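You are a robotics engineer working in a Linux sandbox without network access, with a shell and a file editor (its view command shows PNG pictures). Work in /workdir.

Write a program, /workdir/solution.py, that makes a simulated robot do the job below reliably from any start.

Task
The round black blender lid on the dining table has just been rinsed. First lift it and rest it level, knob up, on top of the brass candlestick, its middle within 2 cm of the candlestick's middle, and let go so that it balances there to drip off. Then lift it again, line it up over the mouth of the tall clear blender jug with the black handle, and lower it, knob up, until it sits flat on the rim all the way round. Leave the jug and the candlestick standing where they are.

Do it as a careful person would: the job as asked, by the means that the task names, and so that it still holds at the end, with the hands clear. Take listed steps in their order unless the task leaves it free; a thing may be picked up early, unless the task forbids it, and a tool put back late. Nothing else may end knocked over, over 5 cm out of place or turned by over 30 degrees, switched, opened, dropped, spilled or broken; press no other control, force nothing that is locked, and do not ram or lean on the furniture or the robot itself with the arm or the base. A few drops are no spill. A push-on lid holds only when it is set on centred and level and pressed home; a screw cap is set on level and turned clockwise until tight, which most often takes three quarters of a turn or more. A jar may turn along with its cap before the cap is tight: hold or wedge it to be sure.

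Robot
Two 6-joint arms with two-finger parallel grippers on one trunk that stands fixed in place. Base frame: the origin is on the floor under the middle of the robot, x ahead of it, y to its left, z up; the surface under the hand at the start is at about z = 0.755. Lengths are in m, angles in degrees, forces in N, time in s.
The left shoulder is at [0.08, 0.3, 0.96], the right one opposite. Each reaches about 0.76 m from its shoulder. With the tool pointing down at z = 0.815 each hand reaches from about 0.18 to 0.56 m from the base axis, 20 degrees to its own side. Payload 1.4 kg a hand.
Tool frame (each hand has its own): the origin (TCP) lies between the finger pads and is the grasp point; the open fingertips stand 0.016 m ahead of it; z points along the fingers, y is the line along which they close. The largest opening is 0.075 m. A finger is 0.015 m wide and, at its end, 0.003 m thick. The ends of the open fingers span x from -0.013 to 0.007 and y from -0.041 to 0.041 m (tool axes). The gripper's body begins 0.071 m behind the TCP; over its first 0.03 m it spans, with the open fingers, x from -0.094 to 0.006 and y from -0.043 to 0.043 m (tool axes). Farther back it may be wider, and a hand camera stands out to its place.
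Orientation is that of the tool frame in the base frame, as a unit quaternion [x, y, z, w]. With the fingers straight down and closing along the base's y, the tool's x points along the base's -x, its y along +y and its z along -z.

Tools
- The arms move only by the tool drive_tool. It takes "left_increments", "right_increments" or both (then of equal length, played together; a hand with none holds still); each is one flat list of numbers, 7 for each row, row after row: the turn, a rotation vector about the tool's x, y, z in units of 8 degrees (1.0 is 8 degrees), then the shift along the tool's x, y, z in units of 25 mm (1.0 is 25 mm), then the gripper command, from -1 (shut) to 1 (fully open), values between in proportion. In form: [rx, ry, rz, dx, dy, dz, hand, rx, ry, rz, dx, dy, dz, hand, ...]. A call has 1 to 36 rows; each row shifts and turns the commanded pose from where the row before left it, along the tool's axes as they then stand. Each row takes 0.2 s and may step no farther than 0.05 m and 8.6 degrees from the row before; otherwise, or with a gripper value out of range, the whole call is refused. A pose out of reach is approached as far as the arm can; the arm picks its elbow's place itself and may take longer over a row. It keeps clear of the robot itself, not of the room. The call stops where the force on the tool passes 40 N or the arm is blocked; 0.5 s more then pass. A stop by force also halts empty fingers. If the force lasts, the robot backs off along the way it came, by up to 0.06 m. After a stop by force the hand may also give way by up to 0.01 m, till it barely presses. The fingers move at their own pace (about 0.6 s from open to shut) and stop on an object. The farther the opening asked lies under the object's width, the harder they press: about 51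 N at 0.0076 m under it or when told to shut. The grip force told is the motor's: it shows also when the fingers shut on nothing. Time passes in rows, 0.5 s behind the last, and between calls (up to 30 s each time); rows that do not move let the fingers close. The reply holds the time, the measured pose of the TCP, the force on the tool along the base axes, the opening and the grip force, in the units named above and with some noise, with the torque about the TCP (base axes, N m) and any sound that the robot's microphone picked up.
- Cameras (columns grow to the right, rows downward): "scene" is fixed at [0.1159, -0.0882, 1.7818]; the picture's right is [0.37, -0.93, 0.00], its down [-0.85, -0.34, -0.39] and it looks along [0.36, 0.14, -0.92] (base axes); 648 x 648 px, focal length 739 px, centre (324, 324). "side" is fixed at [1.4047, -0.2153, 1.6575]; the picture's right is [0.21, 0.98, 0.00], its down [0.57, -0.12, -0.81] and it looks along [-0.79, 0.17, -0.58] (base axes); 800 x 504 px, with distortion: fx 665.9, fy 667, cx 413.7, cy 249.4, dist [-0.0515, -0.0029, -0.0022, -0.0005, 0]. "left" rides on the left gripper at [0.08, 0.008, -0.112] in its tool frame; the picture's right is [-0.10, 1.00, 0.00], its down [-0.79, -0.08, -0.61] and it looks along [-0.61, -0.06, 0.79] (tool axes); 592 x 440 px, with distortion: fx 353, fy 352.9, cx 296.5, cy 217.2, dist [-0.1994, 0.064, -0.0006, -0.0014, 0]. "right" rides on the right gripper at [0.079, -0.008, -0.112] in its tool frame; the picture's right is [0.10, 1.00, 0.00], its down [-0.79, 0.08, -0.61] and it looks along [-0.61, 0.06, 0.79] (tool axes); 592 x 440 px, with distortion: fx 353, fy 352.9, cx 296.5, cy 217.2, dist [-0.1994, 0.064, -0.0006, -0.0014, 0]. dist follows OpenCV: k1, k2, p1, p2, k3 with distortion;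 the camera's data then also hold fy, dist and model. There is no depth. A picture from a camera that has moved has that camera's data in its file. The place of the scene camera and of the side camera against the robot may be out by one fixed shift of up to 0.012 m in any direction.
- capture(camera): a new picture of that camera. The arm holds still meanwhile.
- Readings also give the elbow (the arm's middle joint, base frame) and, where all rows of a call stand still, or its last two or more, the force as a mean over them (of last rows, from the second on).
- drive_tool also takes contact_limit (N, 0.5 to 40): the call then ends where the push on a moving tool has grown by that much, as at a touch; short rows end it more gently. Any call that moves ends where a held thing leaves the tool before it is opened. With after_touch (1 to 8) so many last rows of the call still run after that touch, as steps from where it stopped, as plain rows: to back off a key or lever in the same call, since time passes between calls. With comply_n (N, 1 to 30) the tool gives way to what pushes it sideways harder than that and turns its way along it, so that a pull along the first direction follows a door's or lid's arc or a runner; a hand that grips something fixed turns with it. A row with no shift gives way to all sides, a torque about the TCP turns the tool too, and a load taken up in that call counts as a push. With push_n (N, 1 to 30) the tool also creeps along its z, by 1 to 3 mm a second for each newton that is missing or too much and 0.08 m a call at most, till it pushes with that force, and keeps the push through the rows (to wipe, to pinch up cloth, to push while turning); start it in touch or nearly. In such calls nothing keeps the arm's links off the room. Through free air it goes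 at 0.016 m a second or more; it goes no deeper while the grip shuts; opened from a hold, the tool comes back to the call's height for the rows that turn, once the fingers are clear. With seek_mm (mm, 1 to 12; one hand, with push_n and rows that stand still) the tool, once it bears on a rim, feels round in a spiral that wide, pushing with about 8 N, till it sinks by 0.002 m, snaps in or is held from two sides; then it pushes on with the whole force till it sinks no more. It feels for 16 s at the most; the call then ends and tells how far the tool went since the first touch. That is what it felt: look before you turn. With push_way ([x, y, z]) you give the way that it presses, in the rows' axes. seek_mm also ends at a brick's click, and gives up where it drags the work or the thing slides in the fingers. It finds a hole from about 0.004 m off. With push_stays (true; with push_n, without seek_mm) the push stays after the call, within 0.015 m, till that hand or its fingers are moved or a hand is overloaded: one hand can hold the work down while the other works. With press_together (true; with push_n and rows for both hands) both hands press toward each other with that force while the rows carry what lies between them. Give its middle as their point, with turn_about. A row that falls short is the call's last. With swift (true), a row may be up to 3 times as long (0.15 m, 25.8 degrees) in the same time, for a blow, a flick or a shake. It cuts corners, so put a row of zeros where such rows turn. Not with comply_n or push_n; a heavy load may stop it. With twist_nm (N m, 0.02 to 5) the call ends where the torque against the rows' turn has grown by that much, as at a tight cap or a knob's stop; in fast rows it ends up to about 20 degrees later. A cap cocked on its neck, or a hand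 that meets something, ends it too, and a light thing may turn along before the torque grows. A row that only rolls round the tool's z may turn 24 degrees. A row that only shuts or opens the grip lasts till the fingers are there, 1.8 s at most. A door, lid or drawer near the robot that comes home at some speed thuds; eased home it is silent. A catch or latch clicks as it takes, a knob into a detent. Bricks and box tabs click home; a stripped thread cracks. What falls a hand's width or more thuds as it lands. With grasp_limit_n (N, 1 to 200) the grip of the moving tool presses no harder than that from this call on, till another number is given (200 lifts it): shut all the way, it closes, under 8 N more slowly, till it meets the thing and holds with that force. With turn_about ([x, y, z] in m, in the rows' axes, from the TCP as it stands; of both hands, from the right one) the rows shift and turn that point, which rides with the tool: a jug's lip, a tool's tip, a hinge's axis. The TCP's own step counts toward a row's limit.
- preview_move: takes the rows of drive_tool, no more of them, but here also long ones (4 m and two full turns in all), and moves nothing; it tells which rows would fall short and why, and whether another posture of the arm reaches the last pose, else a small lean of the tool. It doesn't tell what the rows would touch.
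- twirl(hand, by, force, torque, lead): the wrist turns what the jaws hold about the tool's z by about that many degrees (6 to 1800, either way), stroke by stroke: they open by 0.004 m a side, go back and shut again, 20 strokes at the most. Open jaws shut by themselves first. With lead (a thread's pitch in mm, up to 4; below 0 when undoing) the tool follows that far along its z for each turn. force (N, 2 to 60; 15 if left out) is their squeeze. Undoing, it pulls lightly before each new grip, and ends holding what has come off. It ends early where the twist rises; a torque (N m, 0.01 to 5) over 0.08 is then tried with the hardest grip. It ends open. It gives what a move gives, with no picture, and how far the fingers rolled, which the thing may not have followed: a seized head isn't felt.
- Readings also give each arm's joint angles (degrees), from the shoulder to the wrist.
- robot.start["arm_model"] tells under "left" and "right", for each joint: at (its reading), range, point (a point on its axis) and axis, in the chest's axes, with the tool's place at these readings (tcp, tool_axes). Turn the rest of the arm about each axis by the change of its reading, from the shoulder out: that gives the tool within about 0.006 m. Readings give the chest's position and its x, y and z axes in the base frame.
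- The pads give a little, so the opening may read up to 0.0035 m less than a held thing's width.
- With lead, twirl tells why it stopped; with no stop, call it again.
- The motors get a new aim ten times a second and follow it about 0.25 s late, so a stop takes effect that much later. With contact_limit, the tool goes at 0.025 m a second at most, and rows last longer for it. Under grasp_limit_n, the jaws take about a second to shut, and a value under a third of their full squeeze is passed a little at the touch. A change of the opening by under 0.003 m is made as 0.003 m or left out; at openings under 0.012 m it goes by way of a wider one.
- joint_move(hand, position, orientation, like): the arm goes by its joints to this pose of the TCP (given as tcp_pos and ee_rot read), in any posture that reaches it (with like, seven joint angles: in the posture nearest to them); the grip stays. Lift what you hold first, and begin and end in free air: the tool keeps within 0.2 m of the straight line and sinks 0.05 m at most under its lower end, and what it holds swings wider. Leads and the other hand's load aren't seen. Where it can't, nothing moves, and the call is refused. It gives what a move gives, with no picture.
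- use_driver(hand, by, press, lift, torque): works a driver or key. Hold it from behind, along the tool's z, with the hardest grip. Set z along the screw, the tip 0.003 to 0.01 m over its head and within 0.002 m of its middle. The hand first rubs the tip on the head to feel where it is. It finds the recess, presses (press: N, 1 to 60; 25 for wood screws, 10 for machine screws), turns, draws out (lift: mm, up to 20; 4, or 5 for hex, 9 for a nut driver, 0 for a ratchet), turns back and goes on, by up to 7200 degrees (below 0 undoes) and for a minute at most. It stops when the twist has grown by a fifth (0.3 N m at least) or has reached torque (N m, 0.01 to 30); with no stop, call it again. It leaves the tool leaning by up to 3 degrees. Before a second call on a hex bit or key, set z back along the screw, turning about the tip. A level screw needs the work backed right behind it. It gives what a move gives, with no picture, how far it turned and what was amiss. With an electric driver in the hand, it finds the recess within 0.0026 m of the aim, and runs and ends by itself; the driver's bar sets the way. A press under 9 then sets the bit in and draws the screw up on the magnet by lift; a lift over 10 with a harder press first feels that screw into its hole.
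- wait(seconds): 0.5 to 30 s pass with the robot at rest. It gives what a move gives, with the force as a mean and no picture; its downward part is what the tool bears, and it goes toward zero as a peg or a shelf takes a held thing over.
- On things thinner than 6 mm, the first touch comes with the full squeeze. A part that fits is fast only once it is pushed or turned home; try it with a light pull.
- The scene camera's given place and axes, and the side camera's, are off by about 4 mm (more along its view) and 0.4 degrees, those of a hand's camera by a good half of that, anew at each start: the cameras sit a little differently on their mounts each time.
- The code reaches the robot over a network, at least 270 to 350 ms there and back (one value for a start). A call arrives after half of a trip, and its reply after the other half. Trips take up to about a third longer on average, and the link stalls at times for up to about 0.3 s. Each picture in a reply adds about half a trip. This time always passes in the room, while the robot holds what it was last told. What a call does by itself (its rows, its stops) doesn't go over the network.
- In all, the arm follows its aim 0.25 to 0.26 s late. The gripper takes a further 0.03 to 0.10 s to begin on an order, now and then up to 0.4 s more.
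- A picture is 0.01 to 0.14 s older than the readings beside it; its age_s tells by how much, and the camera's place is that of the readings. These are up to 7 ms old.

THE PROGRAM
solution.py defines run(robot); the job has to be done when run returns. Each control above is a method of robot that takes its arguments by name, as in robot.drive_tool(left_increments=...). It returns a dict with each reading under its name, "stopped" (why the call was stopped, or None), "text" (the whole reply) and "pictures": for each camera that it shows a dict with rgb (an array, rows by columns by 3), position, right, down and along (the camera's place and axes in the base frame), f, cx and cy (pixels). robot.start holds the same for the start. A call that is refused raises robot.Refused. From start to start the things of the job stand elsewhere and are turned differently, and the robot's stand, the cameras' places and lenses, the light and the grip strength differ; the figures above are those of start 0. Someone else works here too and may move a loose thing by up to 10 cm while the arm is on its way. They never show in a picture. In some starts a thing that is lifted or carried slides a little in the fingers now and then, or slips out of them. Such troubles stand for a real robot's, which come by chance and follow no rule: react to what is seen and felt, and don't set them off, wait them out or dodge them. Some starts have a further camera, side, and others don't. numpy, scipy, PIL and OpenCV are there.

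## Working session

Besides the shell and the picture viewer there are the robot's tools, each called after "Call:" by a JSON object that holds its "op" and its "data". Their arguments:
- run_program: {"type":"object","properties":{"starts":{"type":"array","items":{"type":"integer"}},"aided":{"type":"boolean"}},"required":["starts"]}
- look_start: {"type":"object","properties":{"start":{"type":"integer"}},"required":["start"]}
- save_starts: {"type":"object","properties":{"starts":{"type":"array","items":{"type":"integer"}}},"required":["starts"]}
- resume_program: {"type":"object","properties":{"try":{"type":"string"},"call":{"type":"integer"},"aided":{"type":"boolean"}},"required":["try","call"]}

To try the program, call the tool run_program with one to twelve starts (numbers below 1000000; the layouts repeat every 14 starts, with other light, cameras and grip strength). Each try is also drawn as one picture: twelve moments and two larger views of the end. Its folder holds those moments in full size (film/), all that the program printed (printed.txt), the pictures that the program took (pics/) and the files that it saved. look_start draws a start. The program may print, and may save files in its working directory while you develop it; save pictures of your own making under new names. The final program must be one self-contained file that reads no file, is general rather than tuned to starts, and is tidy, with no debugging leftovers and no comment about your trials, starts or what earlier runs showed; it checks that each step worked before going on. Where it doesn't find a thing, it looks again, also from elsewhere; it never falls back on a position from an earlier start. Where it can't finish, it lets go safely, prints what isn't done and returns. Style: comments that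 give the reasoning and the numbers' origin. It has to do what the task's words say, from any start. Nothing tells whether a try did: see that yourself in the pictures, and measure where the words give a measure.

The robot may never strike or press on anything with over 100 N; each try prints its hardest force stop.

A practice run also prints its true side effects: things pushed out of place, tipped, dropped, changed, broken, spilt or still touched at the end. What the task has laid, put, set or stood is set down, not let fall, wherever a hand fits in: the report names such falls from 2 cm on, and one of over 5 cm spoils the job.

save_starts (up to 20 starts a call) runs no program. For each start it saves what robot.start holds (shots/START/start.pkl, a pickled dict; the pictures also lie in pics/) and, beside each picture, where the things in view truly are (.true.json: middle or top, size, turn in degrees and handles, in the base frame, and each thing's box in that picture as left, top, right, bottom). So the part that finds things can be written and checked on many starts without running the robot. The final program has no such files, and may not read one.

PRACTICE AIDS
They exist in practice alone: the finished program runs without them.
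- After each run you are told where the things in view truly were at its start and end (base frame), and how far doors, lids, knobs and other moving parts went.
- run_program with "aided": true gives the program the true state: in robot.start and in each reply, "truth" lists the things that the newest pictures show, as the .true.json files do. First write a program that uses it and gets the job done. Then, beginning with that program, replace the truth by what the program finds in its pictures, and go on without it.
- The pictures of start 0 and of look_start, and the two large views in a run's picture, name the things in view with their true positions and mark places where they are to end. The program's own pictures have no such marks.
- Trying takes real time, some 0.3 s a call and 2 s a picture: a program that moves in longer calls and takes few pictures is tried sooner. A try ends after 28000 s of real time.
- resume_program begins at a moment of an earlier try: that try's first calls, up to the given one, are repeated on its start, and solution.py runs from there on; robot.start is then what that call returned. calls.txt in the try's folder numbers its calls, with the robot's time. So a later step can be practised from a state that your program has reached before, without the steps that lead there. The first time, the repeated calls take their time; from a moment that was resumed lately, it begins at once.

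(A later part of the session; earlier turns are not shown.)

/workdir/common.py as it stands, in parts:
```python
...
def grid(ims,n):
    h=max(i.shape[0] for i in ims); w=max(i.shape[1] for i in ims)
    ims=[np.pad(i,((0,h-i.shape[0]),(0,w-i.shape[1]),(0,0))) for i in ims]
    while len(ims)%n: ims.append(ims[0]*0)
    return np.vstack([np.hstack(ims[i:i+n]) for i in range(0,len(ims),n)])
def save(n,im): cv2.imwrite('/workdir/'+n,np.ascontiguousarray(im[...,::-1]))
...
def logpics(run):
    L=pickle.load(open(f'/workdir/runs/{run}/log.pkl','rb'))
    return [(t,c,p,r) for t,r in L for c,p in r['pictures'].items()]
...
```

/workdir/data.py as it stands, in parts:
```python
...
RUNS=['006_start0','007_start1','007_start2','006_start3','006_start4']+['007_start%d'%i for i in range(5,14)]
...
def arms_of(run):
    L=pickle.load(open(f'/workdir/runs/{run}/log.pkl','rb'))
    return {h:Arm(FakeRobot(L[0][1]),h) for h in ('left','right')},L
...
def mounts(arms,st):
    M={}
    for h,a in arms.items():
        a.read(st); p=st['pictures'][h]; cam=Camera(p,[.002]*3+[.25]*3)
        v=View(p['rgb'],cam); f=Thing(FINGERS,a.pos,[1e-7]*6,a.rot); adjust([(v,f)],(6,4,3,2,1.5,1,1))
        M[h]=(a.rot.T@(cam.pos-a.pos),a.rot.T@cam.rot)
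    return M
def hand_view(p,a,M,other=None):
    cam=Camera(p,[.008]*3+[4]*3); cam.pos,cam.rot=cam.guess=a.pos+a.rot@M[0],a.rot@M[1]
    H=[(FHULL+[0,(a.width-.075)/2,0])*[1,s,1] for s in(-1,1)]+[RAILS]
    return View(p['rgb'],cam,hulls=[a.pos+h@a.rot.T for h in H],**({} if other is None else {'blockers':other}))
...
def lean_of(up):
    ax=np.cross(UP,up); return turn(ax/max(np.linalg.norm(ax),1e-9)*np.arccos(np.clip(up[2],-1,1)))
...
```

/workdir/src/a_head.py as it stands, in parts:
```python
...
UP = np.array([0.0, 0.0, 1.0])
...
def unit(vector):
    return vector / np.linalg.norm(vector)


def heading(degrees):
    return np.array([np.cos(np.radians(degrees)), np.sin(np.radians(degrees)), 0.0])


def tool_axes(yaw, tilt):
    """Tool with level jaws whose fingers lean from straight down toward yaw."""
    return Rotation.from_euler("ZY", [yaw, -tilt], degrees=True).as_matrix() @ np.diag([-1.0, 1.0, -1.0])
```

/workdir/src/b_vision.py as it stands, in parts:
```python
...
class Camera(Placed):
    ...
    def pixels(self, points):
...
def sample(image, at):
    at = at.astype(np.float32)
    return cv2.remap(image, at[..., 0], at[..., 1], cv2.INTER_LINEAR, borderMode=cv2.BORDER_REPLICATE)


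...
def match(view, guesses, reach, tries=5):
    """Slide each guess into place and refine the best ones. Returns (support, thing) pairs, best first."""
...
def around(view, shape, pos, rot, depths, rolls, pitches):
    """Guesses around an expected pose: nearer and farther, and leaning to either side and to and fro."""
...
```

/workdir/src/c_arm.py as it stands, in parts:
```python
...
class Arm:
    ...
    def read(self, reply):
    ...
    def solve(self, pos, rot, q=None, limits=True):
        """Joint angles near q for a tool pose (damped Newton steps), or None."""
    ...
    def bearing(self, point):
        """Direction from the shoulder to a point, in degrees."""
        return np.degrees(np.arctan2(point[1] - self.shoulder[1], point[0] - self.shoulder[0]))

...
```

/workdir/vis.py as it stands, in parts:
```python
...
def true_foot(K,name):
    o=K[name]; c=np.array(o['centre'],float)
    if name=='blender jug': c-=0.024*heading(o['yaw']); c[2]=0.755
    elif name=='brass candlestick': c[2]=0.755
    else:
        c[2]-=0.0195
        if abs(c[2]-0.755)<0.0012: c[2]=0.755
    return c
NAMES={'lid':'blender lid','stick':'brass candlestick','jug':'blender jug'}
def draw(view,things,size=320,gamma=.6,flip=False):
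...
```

View /workdir/m1.png

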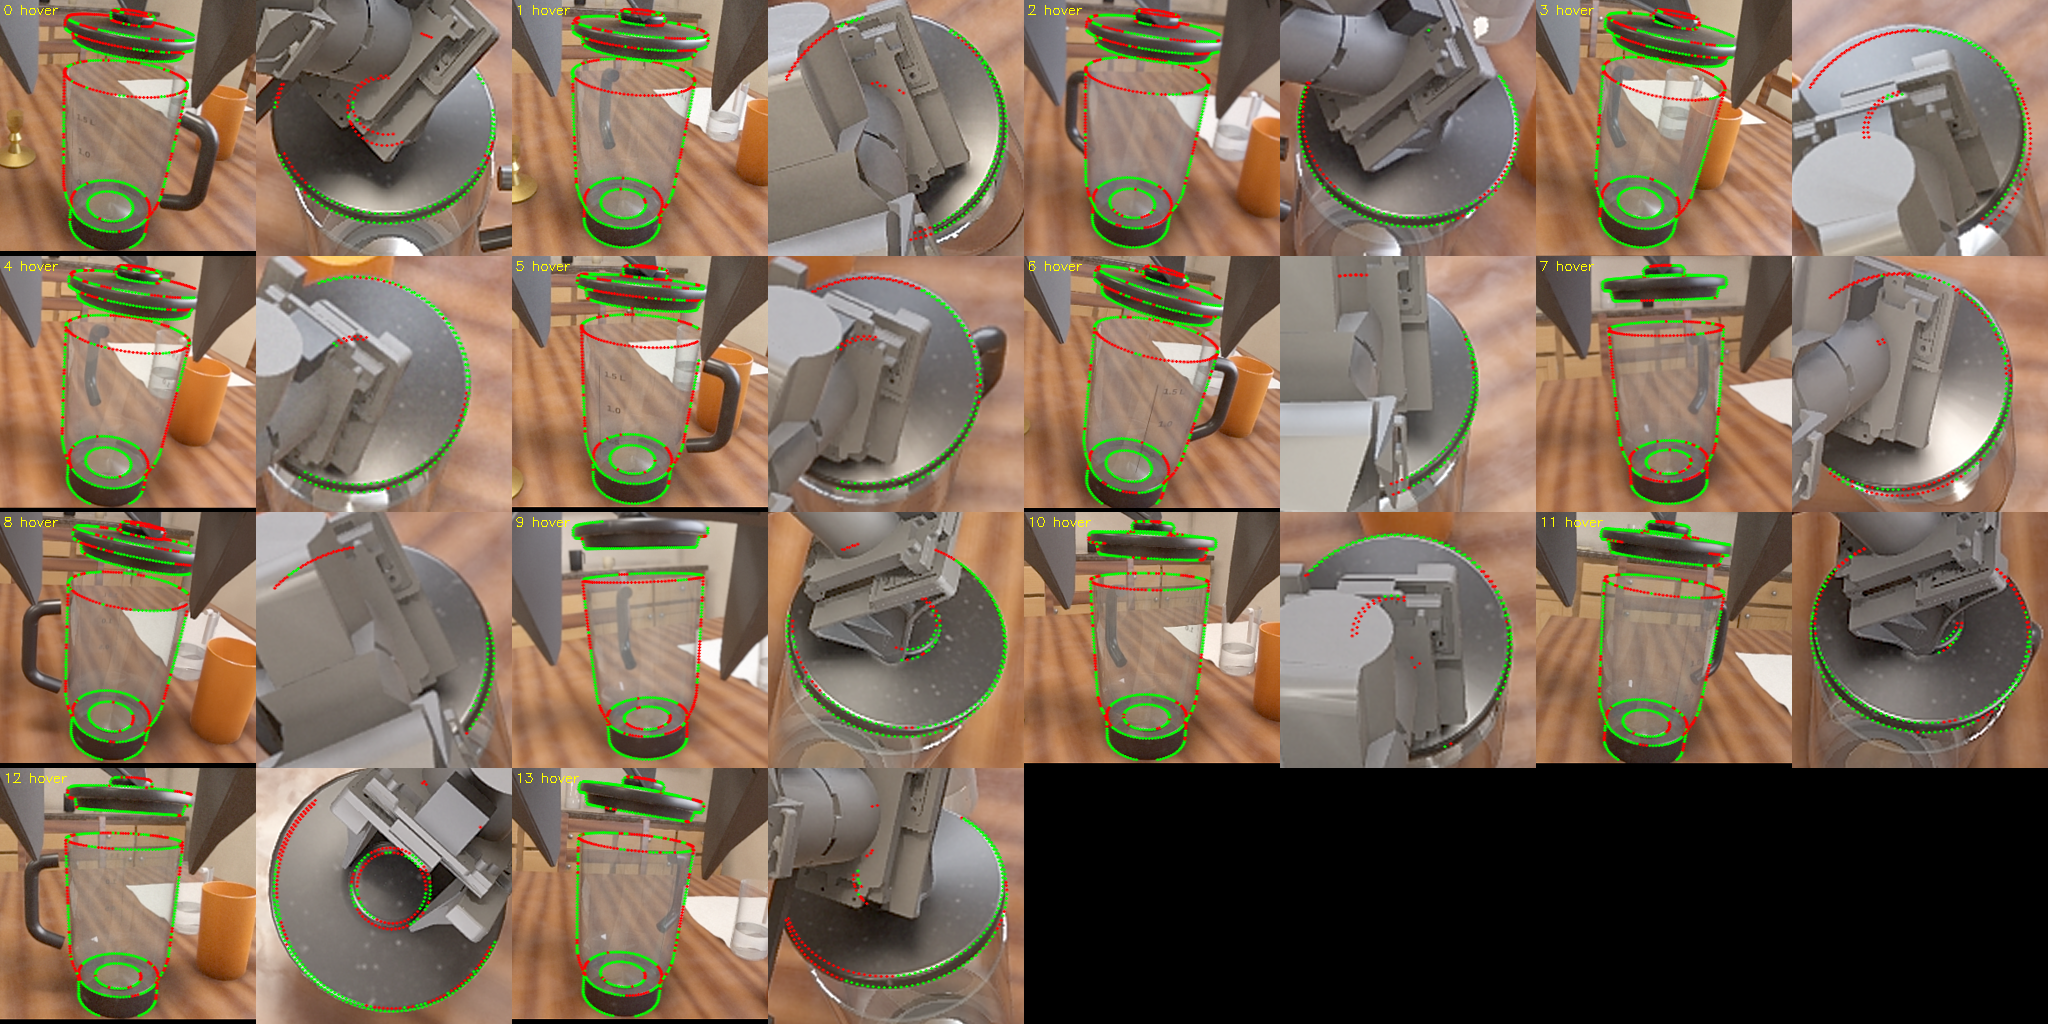

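```bash
cd /workdir && cat > t13.py <<'E'
from data import *
import sys
ims=[]
for run in [RUNS[i] for i in (3,9,0,6)]:
    arms,L=arms_of(run); M=mounts(arms,L[0][1]); w=arms['right']
    P=logpics(run)
    pw=[x for x in P if x[0]=='capture jug hover' and x[1]=='right'][-1]; r=pw[3]
    for a in arms.values(): a.read(r['state'])
    tt=true_foot(r['known'],NAMES['jug'])
    v=hand_view(pw[2],w,M['right'])
    s0,seen=match(v,around(v,JUG,tt,np.eye(3),(-.03,-.015,0,.015,.03),(-6,-3,0,3,6),(-2,2)),.08,8)[0]
    im=draw(v,[seen],760,gamma=.8,flip=True)[:,130:630]; ims.append(im)
    print(run,r['known']['blender jug'])
save('m0.png',grid(ims,4))
E
python t13.py
```

```text
006_start3 {'name': 'blender jug', 'centre': [0.685, 0.022, 0.858], 'size': [0.19, 0.136, 0.205], 'yaw': 93.0, 'tilt': 0, 'foot_top_z': [0.755, 0.96], 'handles': [[0.68, 0.105, 0.882]]}
007_start9 {'name': 'blender jug', 'centre': [0.66, 0.26, 0.858], 'size': [0.19, 0.136, 0.205], 'yaw': 80.0, 'tilt': 0, 'foot_top_z': [0.755, 0.96], 'handles': [[0.675, 0.341, 0.882]]}
006_start0 {'name': 'blender jug', 'centre': [0.55, 0.035, 0.858], 'size': [0.19, 0.136, 0.205], 'yaw': -66.0, 'tilt': 0, 'foot_top_z': [0.755, 0.96], 'handles': [[0.584, -0.041, 0.882]]}
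007_start6 {'name': 'blender jug', 'centre': [0.606, -0.002, 0.858], 'size': [0.19, 0.136, 0.205], 'yaw': -8.0, 'tilt': 0, 'foot_top_z': [0.755, 0.96], 'handles': [[0.688, -0.013, 0.882]]}
```

View /workdir/m0.png

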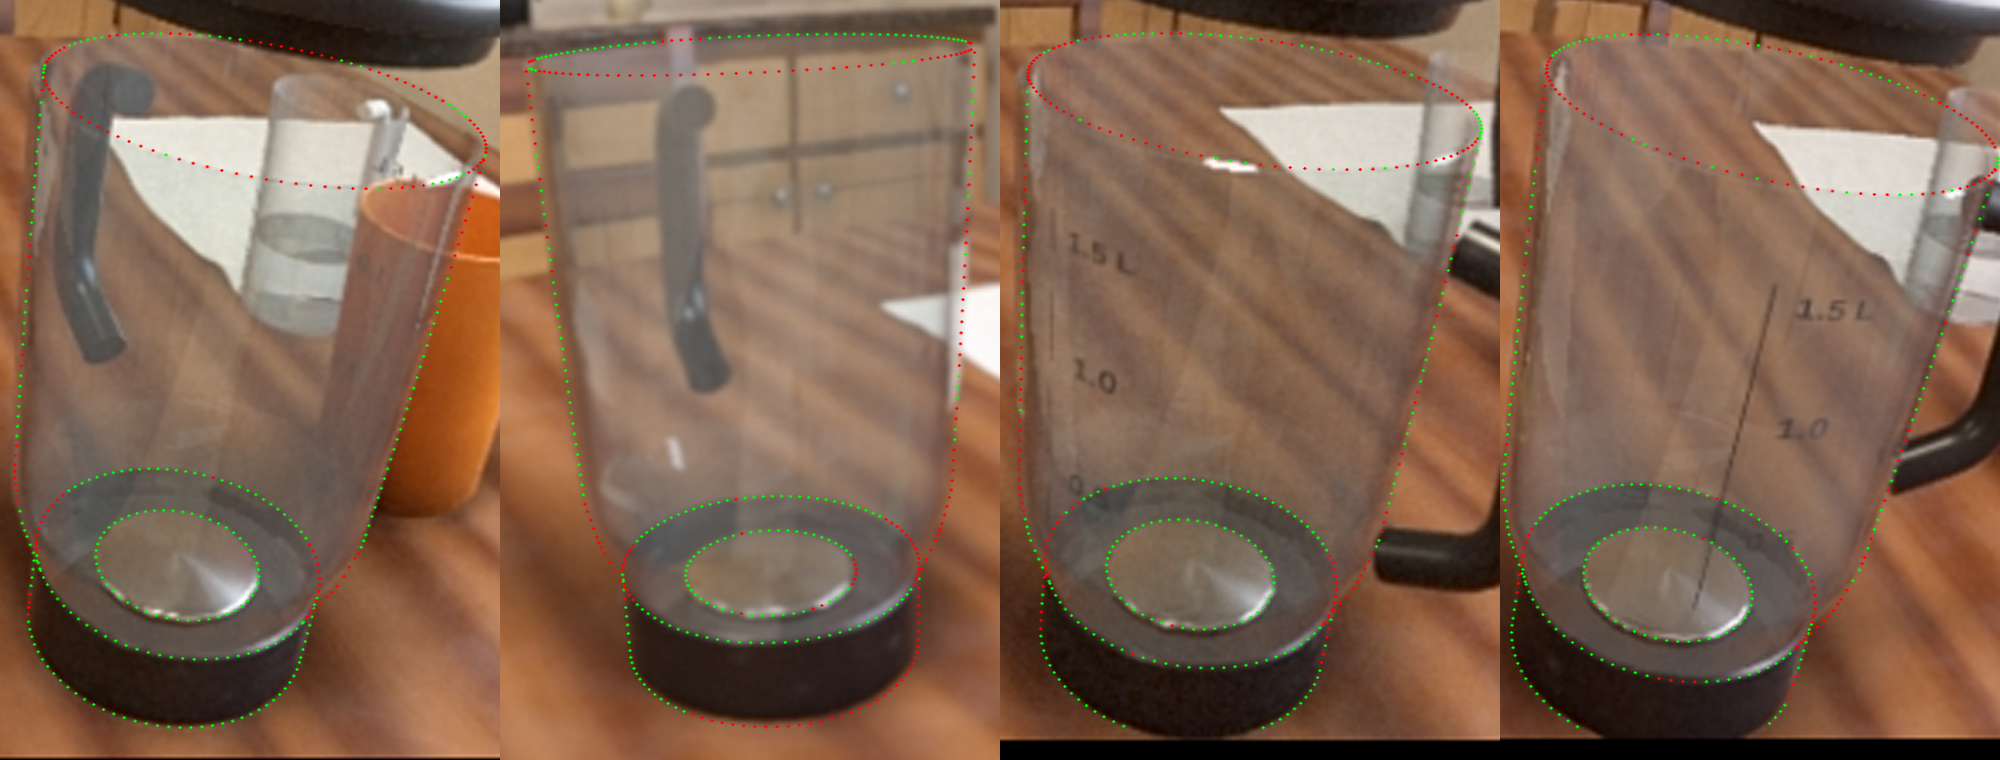

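```bash
cd /workdir && cat t11.py | head -60; cat > t14.py <<'E'
from data import *
rows=[]
for run in RUNS:
    arms,L=arms_of(run); M=mounts(arms,L[0][1]); w=arms['right']
    P=logpics(run)
    pw=[x for x in P if x[0]=='capture jug left' and x[1]=='right'][-1]; r=pw[3]
    ph=[x for x in P if x[0]=='capture jug hover' and x[1]=='right'][-1]
    for a in arms.values(): a.read(r['state'])
    tt=true_foot(r['known'],NAMES['jug'])
    v=hand_view(pw[2],w,M['right'])
    s0,seen=match(v,around(v,JUG,tt,np.eye(3),(-.03,-.015,0,.015,.03),(-6,-3,0,3,6),(-2,2)),.08,8)[0]
    s1,lid=match(v,around(v,LID,seen.pos+seen.rot[:,2]*.193,seen.rot,(-.006,0,.006),(-2,0,2),(-2,2)),.015,5)[0]
    # axis through the foot and the seated lid
    up=unit(lid.pos-seen.pos); ray=unit(np.cross(up,np.cross(seen.pos-v.camera.pos,up))); side=np.cross(up,ray)
    up=unit(seen.rot[:,2]+side*(side@(up-seen.rot[:,2]))); R=lean_of(up)
    vh=hand_view(ph[2],w,M['right'])
    eye=(v.camera.pos-seen.pos)@R; D=np.hypot(*eye[:2]); tw=np.arctan2(eye[1],eye[0])
    z=np.arange(215,40,-.5)/1000; ims=[]
    for sg in(1,-1):
        dr=np.arange(-12,8,.25)/1000*(1 if sg>0 else 1); rr=np.interp(z,[.063,.205],[.0615,.068])[:,None]+dr
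        ang=tw+sg*np.arccos(rr/D); X=np.stack([rr*np.cos(ang),rr*np.sin(ang),z[:,None]+0*rr],-1)@R.T+seen.pos
        im=sample(vh.rgb,vh.camera.pixels(X)); ims.append(im[:,::sg*-1] if sg>0 else im)
    im=np.hstack([ims[0],np.zeros((len(z),4,3)),ims[1] if False else ims[1]]); 
    im=(255*(im/255)**.8).astype(np.uint8).copy(); im[:6,31]=im[:6,84+48]=(0,255,0); im[-6:,31]=im[-6:,84+48]=(0,255,0); rows.append(np.pad(im,((0,6),(0,12),(0,0))))
save('m0.png',cv2.resize(grid(rows,7),None,fx=1.6,fy=1.3))
E
python t14.py
```

```text
# tomographic map of stick / jug in watcher + survey views, with poses tied to truth
from data import *
import sys
name=sys.argv[1]; SH={'stick':STICK,'jug':JUG}[name]
if name=='stick': R,Z=np.meshgrid(np.arange(0,42,.2),np.arange(92,-5,-.2)); ppm=12
else: R,Z=np.meshgrid(np.arange(0,80,.4),np.arange(215,-8,-.4)); ppm=6
acc=np.zeros((4,)+R.shape); n=np.zeros(4)
def add(v,T,k0):
    pos,rot=T.pos,T.rot; eye=(v.camera.pos-pos)@rot; tw=np.arctan2(eye[1],eye[0])
    xx,xy,yy=((a*b).sum(axis=2) for a,b in((v.dx,v.dx),(v.dx,v.dy),(v.dy,v.dy)))
    fld=(np.dstack([xx-yy,2*xy])/(xx+yy+(2*v.faint)**2)[...,None]).astype(np.float32)
    for an in np.radians(np.arange(0,360,15)):
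        o=np.array([np.cos(tw+an),np.sin(tw+an),0]); d=np.array([-o[1],o[0],0])
        X=pos+(R[...,None]*o+Z[...,None]*UP)/1000@rot.T
        at=v.camera.pixels(X); al=v.camera.pixels(X+1e-4*rot@d)-at; al/=np.linalg.norm(al,axis=2)[...,None]
        f=sample(fld,at); nx,ny=al[...,1],-al[...,0]
        acc[k0]+=(nx*nx-ny*ny)*f[...,0]+2*nx*ny*f[...,1]; n[k0]+=1
    if k0==0:
        for sg in(-1,1):
            an=sg*np.arccos(np.clip(R/1000/np.hypot(*eye[:2]),0,1))+tw
            X=pos+np.dstack([R*np.cos(an),R*np.sin(an),Z])/1000@rot.T
            f=sample(fld,v.camera.pixels(X)); acc[2]+=np.linalg.norm(f,axis=2); n[2]+=1
for run in RUNS:
    arms,L=arms_of(run); M=mounts(arms,L[0][1]); w='left' if name=='stick' else 'right'
    for t,c,p,r in logpics(run):
        tag=t[8:]
        if tag=='survey':
            tt=true_foot(r['known'],NAMES[name]); v=View(p['rgb'],Camera(p,(.008,.008,.01,.4,.4,.4)))
            T=match(v,[Thing(SH,tt,STANDING)],.03)[0][1]; adjust([(v,T)]); add(v,T,1)
        if c!=w or tag not in(name+' left',name+' hover'): continue
        a=arms[c]; a.read(r['state'])
        tl=true_foot(r['known'],NAMES['lid']); tt=true_foot(r['known'],NAMES[name]); v=hand_view(p,a,M[c])
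        s1,T=match(v,around(v,SH,tt,np.eye(3),(-.015,0,.015),(-6,-3,0,3,6),(-2,2)),.07,8)[0]
        le=lean_of(T.rot[:,2]); cam=v.camera
        cam.pos,cam.rot=tt+le.T@(cam.pos-T.pos),le.T@cam.rot
        v.hulls=[tt+(h-T.pos)@le for h in v.hulls]
        T=Thing(SH,tt,[1e-4]*3+[.01]*3); Ld=Thing(LID,tl,[5e-4]*3+([.1]*3 if 'left' in tag else [4,4,.01]))
        adjust([(v,T),(v,Ld)],(5,4,3,3,2,1.5,1,1,.8,.8))
        print(run,tag,'%.2f %.2f %.2f'%(s1,v.support(T),v.support(Ld)),(Ld.pos-tl)*1000)
        if v.support(Ld)>.42: add(v,T,0)
out=[]
for k in range(3):
    im=np.clip(acc[k]/n[k]/.7,0,1); im=cv2.applyColorMap((im*255).astype(np.uint8),cv2.COLORMAP_INFERNO)[...,::-1]
    s=ppm*(R[0,1]-R[0,0]); im=cv2.resize(im,None,fx=s,fy=s).copy()
    f=lambda r,z:(int(r*ppm+s/2),int((Z[0,0]-z)*ppm+s/2))
    for a,b in zip(SH.profile*1000,SH.profile[1:]*1000): cv2.line(im,f(*a),f(*b),(0,255,0),1)
    for a in SH.rings*1000: cv2.circle(im,f(*a),3,(0,255,255),1)
    for r in range(0,int(R.max()),10): cv2.putText(im,str(r),f(r,Z.min()+1),0,.4,(255,255,255))
    for z in range(0,int(Z.max()),10): cv2.putText(im,str(z),f(R.max()-26/ppm,z),0,.4,(255,255,255))
    out.append(im)
pickle.dump((R,Z,acc/np.maximum(n,1)[:,None,None]),open('tomo_%s.pkl'%name,'wb'))
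save('m%s.png'%sys.argv[2],np.hstack(out))
```

View /workdir/m0.png

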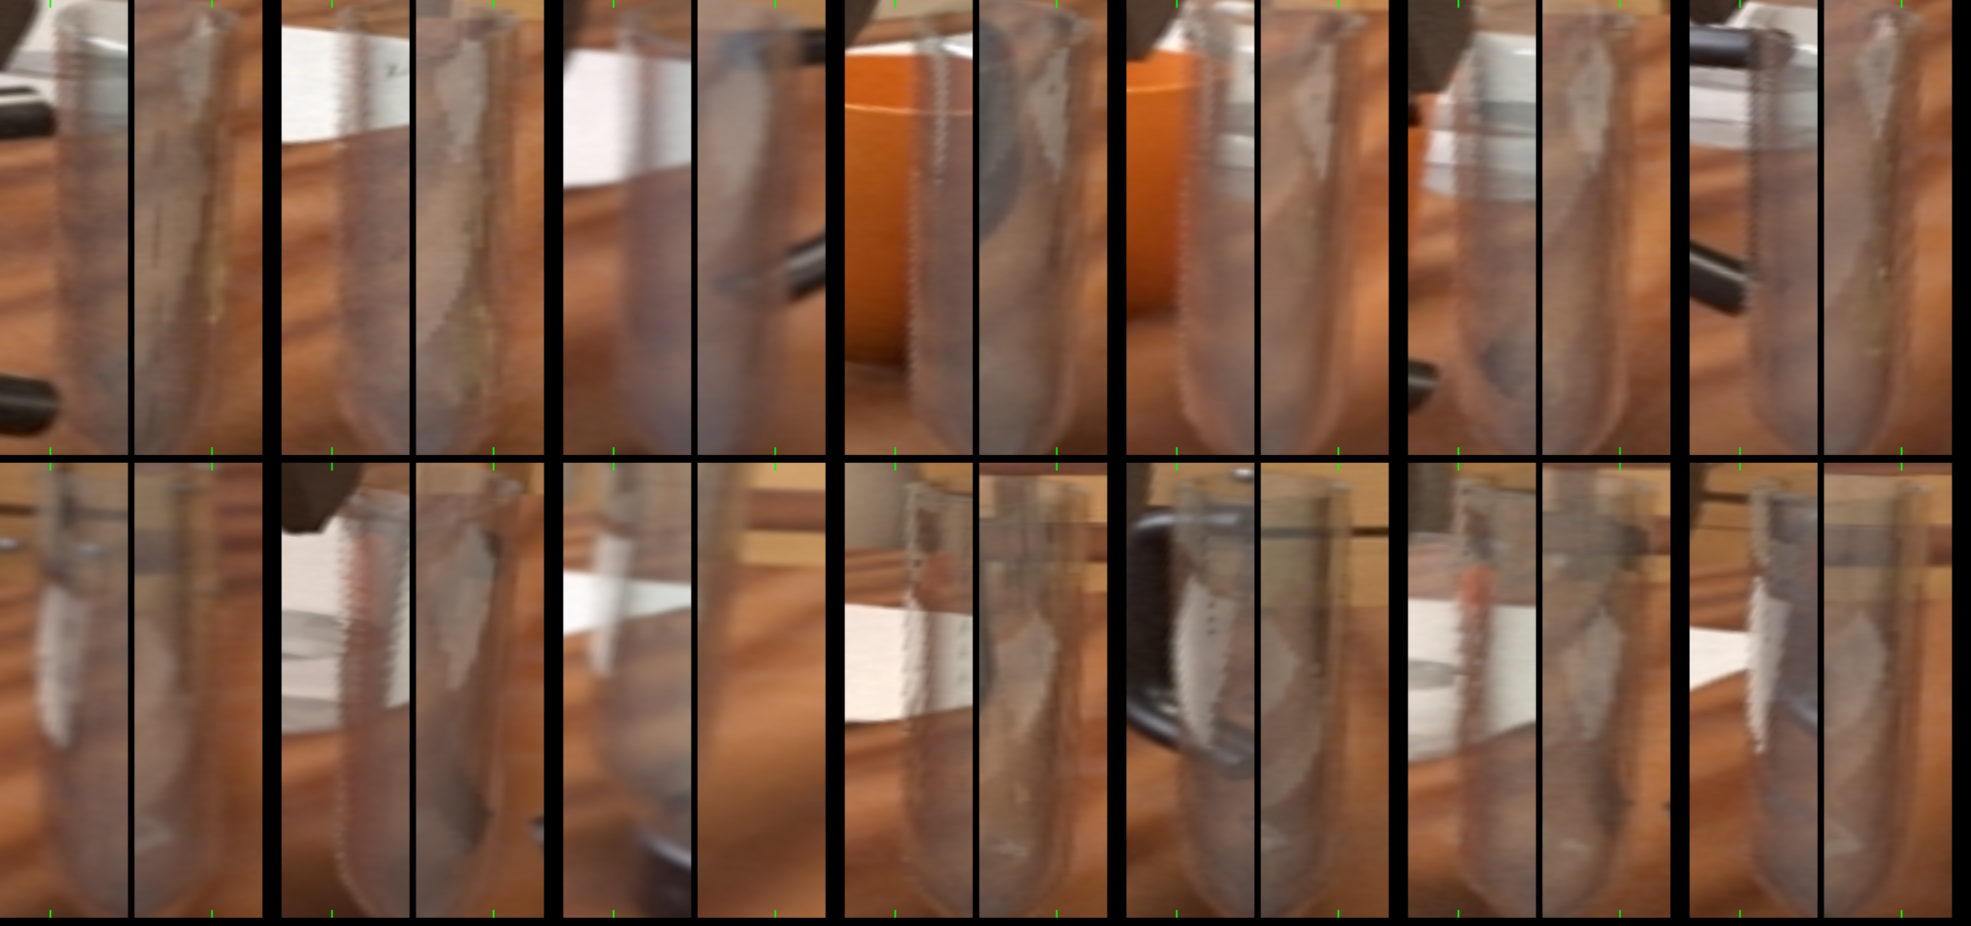

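```bash
cd /workdir && cat > t15.py <<'E'
from data import *
for run in RUNS:
    P=logpics(run); out=[]
    ref=[x for x in P if x[0]=='capture jug hover' and x[1]=='right'][-1]
    g=lambda x:cv2.cvtColor(x[2]['rgb'],cv2.COLOR_RGB2GRAY).astype(np.float32)[10:170,150:450]
    for tag in('low','seated','left'):
        x=[x for x in P if x[0]=='capture jug '+tag and x[1]=='right'][-1]
        W=np.eye(2,3,dtype=np.float32)
        cv2.findTransformECC(g(ref),g(x),W,cv2.MOTION_TRANSLATION)
        out.append(np.r_[W[:,2],(np.array(x[2]['position'])-ref[2]['position'])*1000].round(1).tolist())
    K=x[3]['known']
    print(run,out,(true_foot(K,NAMES['lid'])-true_foot(K,NAMES['jug']))*1000)
E
python t15.py
```

```text
006_start0 [[-0.1, -0.4, 0.1, 0.2, 0.1], [-0.3, -1.0, 0.2, 0.3, 0.2], [-0.4, -1.5, 0.4, 0.5, 0.4]] [  0.76   0.07 192.5 ]
007_start1 [[-0.1, -0.2, 0.1, 0.1, 0.1], [-0.2, -0.3, 0.1, 0.2, 0.1], [-0.4, -0.6, 0.2, 0.4, 0.2]] [  0.67  -3.06 192.5 ]
007_start2 [[0.0, -0.4, -0.1, 0.1, 0.4], [-0.1, -0.6, 0.0, 0.2, 0.4], [-0.2, -0.8, 0.1, 0.4, 0.4]] [  2.94  -1.16 192.5 ]
006_start3 [[-0.3, 0.1, 0.0, 0.1, -0.2], [-0.8, -0.4, 0.0, 0.3, -0.3], [-1.4, -0.3, -0.1, 0.6, -0.7]] [  2.91  -2.09 192.5 ]
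006_start4 [[-0.0, -0.2, 0.1, 0.1, 0.0], [-0.6, -2.2, 0.1, 0.1, 0.0], [-0.6, -2.3, 0.3, 0.3, 0.0]] [  0.84  -4.01 192.5 ]
007_start5 [[-0.1, -0.2, 0.1, 0.1, 0.0], [-0.2, -0.3, 0.2, 0.2, 0.0], [-0.3, -1.0, 0.3, 0.4, 0.0]] [  0.1    2.35 192.5 ]
007_start6 [[-0.1, -1.4, 0.1, 0.1, 0.1], [-0.1, -0.9, 0.2, 0.2, 0.2], [-0.2, -1.2, 0.5, 0.4, 0.3]] [ -0.23  -1.34 192.5 ]
007_start7 [[-0.1, -0.1, 0.0, 0.1, 0.0], [-0.2, -0.2, 0.1, 0.2, 0.0], [-0.4, -0.3, 0.2, 0.5, 0.0]] [ -2.89  -1.25 192.5 ]
007_start8 [[-0.1, -0.0, 0.1, -0.1, 0.1], [-0.2, -0.4, 0.1, -0.1, 0.1], [-0.4, -0.9, 0.3, 0.1, 0.0]] [  4.23  -0.66 192.5 ]
007_start9 [[7.7, -34.8, -1.3, -0.7, -2.1], [7.5, -35.0, -1.3, -0.6, -2.1], [7.1, -35.4, -1.2, -0.3, -2.2]] [  1.17  -1.36 192.5 ]
007_start10 [[-0.2, 0.1, 0.0, 0.1, -0.2], [-0.4, 0.1, 0.0, 0.1, -0.4], [-0.8, 0.4, -0.1, 0.1, -0.3]] [  1.66  -4.23 192.5 ]
007_start11 [[-0.1, -0.2, 0.2, 0.1, 0.1], [-0.1, -0.4, 0.2, 0.2, 0.1], [-0.2, -0.7, 0.4, 0.4, 0.1]] [ -0.25   0.14 192.5 ]
007_start12 [[-0.1, -0.0, 0.1, 0.0, -0.1], [-0.1, -0.0, 0.1, 0.0, -0.1], [-0.2, -0.1, 0.2, 0.1, -0.2]] [  2.62   0.4  192.5 ]
007_start13 [[-0.2, -0.2, 0.0, 0.2, 0.0], [-0.3, -0.3, 0.1, 0.3, 0.0], [-0.6, -0.6, 0.5, 0.6, 0.0]] [  0.99  -1.36 192.5 ]
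```

```bash
cd /workdir && cat > t16.py <<'E'
from data import *
P=logpics('007_start9'); ims=[]
for tag in('hover','low','left'):
    x=[x for x in P if x[0]=='capture jug '+tag and x[1]=='right'][-1]; ims.append(x[2]['rgb'][::-1,::-1]); print(x[2]['along'],x[2]['position'],x[2].get('age_s'),x[3]['state']['right_joint angles'],x[3]['state']['time_s'])
save('m0.png',grid(ims,3))
E
python t16.py; tail -22 runs/007_start9/lines.txt
```

```text
[ 0.42  0.9  -0.09] [ 0.5  -0.08  1.01] 0.035 [30.3, 52.3, 0.0, 35.0, 50.2, 68.0, -22.9] 79.8
[ 0.42  0.9  -0.1 ] [ 0.5  -0.08  1.01] 0.026 [30.3, 52.3, 0.0, 34.8, 50.8, 68.0, -22.9] 84.0
[ 0.42  0.9  -0.1 ] [ 0.5  -0.08  1.01] 0.055 [30.3, 52.4, 0.0, 34.6, 50.8, 68.0, -22.9] 94.5
28 40s open right err [0. 0. 0.] [0. 0. 0.] lid [0.461 0.154 0.84 ] 0 w 0.0746
29 41s leave right err [1.5 1.7 9. ] [ 0.7 -0.7  0.2] lid [0.461 0.154 0.84 ] 0 w 0.0746
30 44s leave right err [-0.9 -0.9 -5. ] [-0.2  0.3 -0.3] lid [0.461 0.154 0.84 ] 0 w 0.0746
34 50s travel left err [ 2.3 -1.2  0.9] [ 0.  -0.2 -0.3] lid [0.461 0.154 0.84 ] 0 w 0.075
35 55s travel right err [ 1.9 -1.3  2.7] [-0.4 -0.5  0.5] lid [0.461 0.154 0.84 ] 0 w 0.0746
36 55s tilt 50
37 59s travel left err [0.  2.1 0.2] [-0.4 -0.2  0.3] lid [0.461 0.154 0.84 ] 0 w 0.075
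39 62s step left err [ 1.1 -0.2  1.3] [ 0.3 -0.  -0. ] lid [0.461 0.154 0.84 ] 0 w 0.075
41 64s step left err [-0.4  0.5 -1.1] [0.  0.3 0.2] lid [0.461 0.154 0.84 ] 0 w 0.075
43 65s step left err [-0.6 -0.8  0.8] [-0.  -0.1 -0.2] lid [0.461 0.154 0.84 ] 0 w 0.075
47 70s lift left err [-4.2  0.8 -6.2] [ 0.4  0.8 -0.3] lid [0.456 0.154 0.862] 1 w 0.0504
49 74s travel left err [-1.3 -1.7  3.5] [ 0.   0.2 -0. ] lid [0.652 0.228 0.993] 1 w 0.0504
50 80s post 20 right err [ 1.1 -1.   7.5] [ 0.4 -0.9 -0.4] lid [0.653 0.228 0.993] 1 w 0.0746
50 80s post [0.5534 0.0429 0.9846] [ 30.  52.  35.  50.  68. -23.]
54 83s lower left err [ -1.7   0.4 -13.4] [ 0.4  1.6 -0.1] lid [0.652 0.234 0.96 ] 3 w 0.0504
55 84s lower left err [0.2 0.4 1.1] [-0.3 -0.3  0.1] lid [0.657 0.234 0.968] 1 w 0.0504
59 87s seat left err [ 1.3 -0.7  2.6] [ 0.2 -0.6 -0.2] lid [0.657 0.235 0.948] 0 w 0.0504
61 90s open left err [0. 0. 0.] [0. 0. 0.] lid [0.657 0.235 0.948] 0 w 0.0748
62 92s leave left err [4.2 0.2 8.5] [-0.1 -2.   0.1] lid [0.657 0.235 0.948] 0 w 0.0748
63 94s leave left err [ 1.5 -0.7  4.1] [ 0.1 -0.1  0.2] lid [0.657 0.235 0.948] 0 w 0.0748
67 101s travel right err [ 1.9  2.4 -2.2] [1.  0.6 0.6] lid [0.657 0.235 0.948] 0 w 0.0746
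68 104s travel left err [-1.6 -2.3  1.3] [ 0.1 -0.5 -0.2] lid [0.657 0.235 0.948] 0 w 0.0748
```

View /workdir/m0.png

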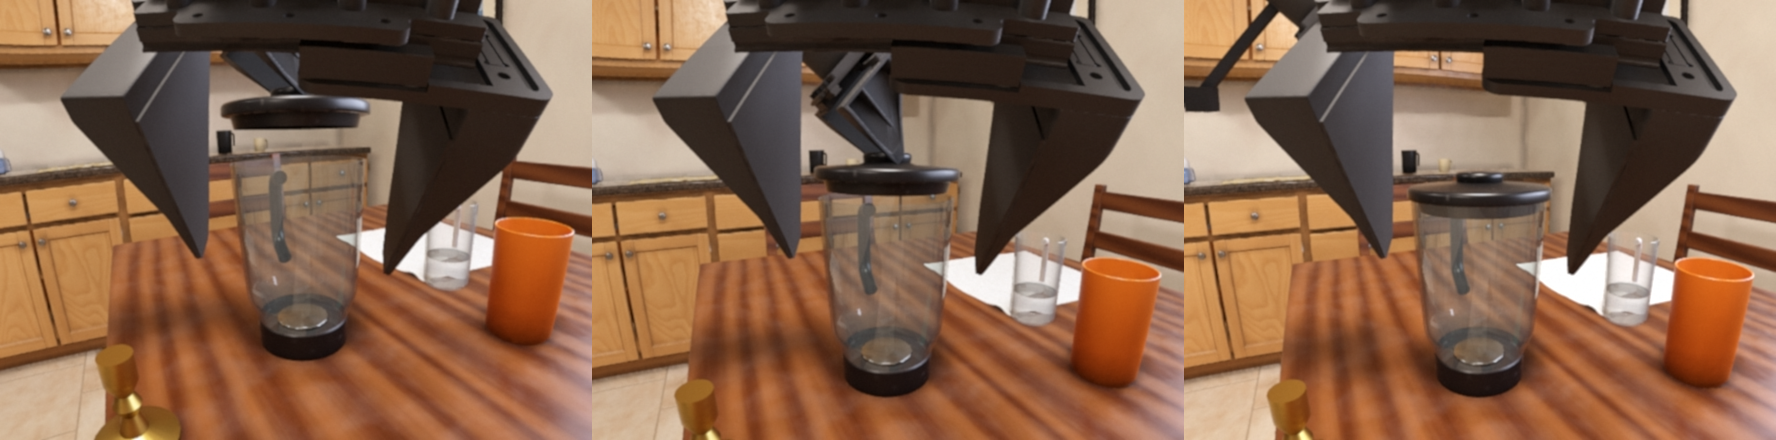

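```bash
cd /workdir && cat > t17.py <<'E'
from data import *
def margin(a,P,t):
    y=a.bearing(P); rot=tool_axes(y,t); th=np.radians(t)
    G=P+(0.0275+0.016*np.cos(th)+0.007*np.sin(th))*UP-0.006*heading(y); m=-1
    for k in range(0,65,5):
        if all(a.solve(G+k/1000*heading(y)+dz*UP,rot) is not None for dz in(0,.05)): m=k
        else: break
    return m
for run in RUNS:
    arms,L=arms_of(run); K=[r for t,r in L if t=='capture survey'][0]['known']
    lid,st,j=[true_foot(K,NAMES[n]) for n in('lid','stick','jug')]
    s=st+.085*UP; jj=j+.193*UP
    print(run[4:],lid[:2],st[:2],j[:2])
    for h,a in arms.items():
        print('   ',h.ljust(5),'stick',[min(margin(a,lid,t),margin(a,s,t)) for t in range(38,60,4)],'jug',[min(margin(a,jj,t),margin(a,s,t)) for t in range(38,80,4)])
E
python t17.py
```

```text
start0 [ 0.51 -0.19] [0.46 0.25] [0.54 0.06]
    left  stick [-1, -1, 0, 20, 30, 45] jug [15, 40, 60, 60, 60, 60, 60, 60, 60, 60, 60]
    right stick [-1, -1, -1, -1, 5, 20] jug [-1, -1, -1, -1, 5, 20, 35, 50, 60, 60, 60]
start1 [ 0.46 -0.17] [0.38 0.23] [0.51 0.13]
    left  stick [25, 40, 55, 60, 60, 60] jug [60, 60, 60, 60, 60, 60, 60, 60, 60, -1, -1]
    right stick [-1, 10, 30, 45, 60, 60] jug [-1, -1, -1, -1, 10, 30, 50, 60, 60, 60, 60]
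start2 [ 0.59 -0.09] [0.42 0.14] [0.62 0.11]
    left  stick [-1, -1, 10, 25, 40, 55] jug [-1, -1, 5, 25, 45, 60, 60, 60, 60, 60, 60]
    right stick [45, 60, 60, 60, 60, 60] jug [-1, -1, -1, -1, -1, -1, -1, -1, 10, 20, 35]
start3 [ 0.47 -0.22] [0.43 0.05] [ 0.69 -0.  ]
    left  stick [-1, -1, 10, 25, 40, 55] jug [-1, -1, -1, -1, -1, -1, -1, -1, 10, 25, 40]
    right stick [60, 60, 60, 60, 60, 60] jug [-1, -1, -1, -1, -1, -1, -1, 0, 15, 30, 40]
start4 [ 0.44 -0.17] [0.44 0.2 ] [0.65 0.04]
    left  stick [35, 50, 60, 60, 60, 60] jug [-1, -1, -1, -1, -1, 10, 30, 45, 60, 60, 60]
    right stick [-1, 5, 20, 40, 55, 60] jug [-1, -1, -1, -1, -1, -1, -1, 10, 25, 40, 50]
start5 [ 0.48 -0.21] [0.46 0.07] [0.63 0.03]
    left  stick [-1, -1, 10, 25, 40, 55] jug [-1, -1, -1, -1, 5, 25, 40, 60, 60, 60, 60]
    right stick [60, 60, 60, 60, 60, 60] jug [-1, -1, -1, -1, -1, -1, 10, 25, 45, 60, 60]
start6 [ 0.55 -0.2 ] [0.43 0.13] [0.58 0.  ]
    left  stick [-1, -1, -1, -1, -1, 10] jug [-1, -1, -1, 15, 35, 55, 60, 60, 60, 60, 60]
    right stick [45, 60, 60, 60, 60, 60] jug [-1, -1, -1, 15, 35, 55, 60, 60, 60, 60, 60]
start7 [ 0.61 -0.11] [ 0.41 -0.  ] [0.59 0.18]
    left  stick [-1, -1, -1, 5, 20, 35] jug [10, 30, 50, 60, 60, 60, 60, 60, 60, 60, 60]
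    right stick [60, 60, 60, 60, 60, 60] jug [-1, -1, -1, -1, -1, -1, -1, -1, -1, 5, 15]
start8 [ 0.53 -0.23] [0.39 0.09] [0.62 0.08]
    left  stick [-1, -1, -1, -1, 0, 15] jug [-1, -1, -1, 15, 35, 55, 60, 60, 60, 60, 60]
    right stick [60, 60, 60, 60, 60, 60] jug [-1, -1, -1, -1, -1, -1, -1, 15, 30, 45, 55]
start9 [ 0.5  -0.19] [0.46 0.15] [0.66 0.24]
    left  stick [-1, 0, 20, 35, 50, 60] jug [-1, -1, 0, 20, 40, 55, 60, 60, 60, 60, 60]
    right stick [10, 30, 45, 60, 60, 60] jug [-1, -1, -1, -1, -1, -1, -1, -1, -1, -1, -1]
start10 [ 0.58 -0.1 ] [0.48 0.21] [0.67 0.13]
    left  stick [-1, 0, 15, 30, 45, 55] jug [-1, -1, -1, -1, 5, 25, 40, 60, 60, 60, 60]
    right stick [-1, -1, -1, 0, 20, 35] jug [-1, -1, -1, -1, -1, -1, -1, -1, -1, -1, -1]
start11 [ 0.51 -0.15] [0.37 0.21] [0.54 0.23]
    left  stick [10, 25, 40, 55, 60, 60] jug [60, 60, 60, 60, 60, 60, 60, 60, -1, -1, -1]
    right stick [20, 40, 60, 60, 60, 60] jug [-1, -1, -1, -1, -1, -1, -1, -1, -1, 5, 20]
start12 [ 0.62 -0.1 ] [0.44 0.11] [0.66 0.15]
    left  stick [-1, -1, -1, 0, 15, 25] jug [-1, -1, -1, 5, 20, 40, 60, 60, 60, 60, 60]
    right stick [50, 60, 60, 60, 60, 60] jug [-1, -1, -1, -1, -1, -1, -1, -1, -1, -1, -1]
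start13 [ 0.57 -0.15] [0.42 0.21] [0.61 0.19]
    left  stick [-1, -1, -1, 5, 20, 35] jug [-1, 15, 35, 55, 60, 60, 60, 60, 60, 60, 60]
    right stick [-1, 10, 25, 45, 60, 60] jug [-1, -1, -1, -1, -1, -1, -1, -1, -1, -1, 0]
```

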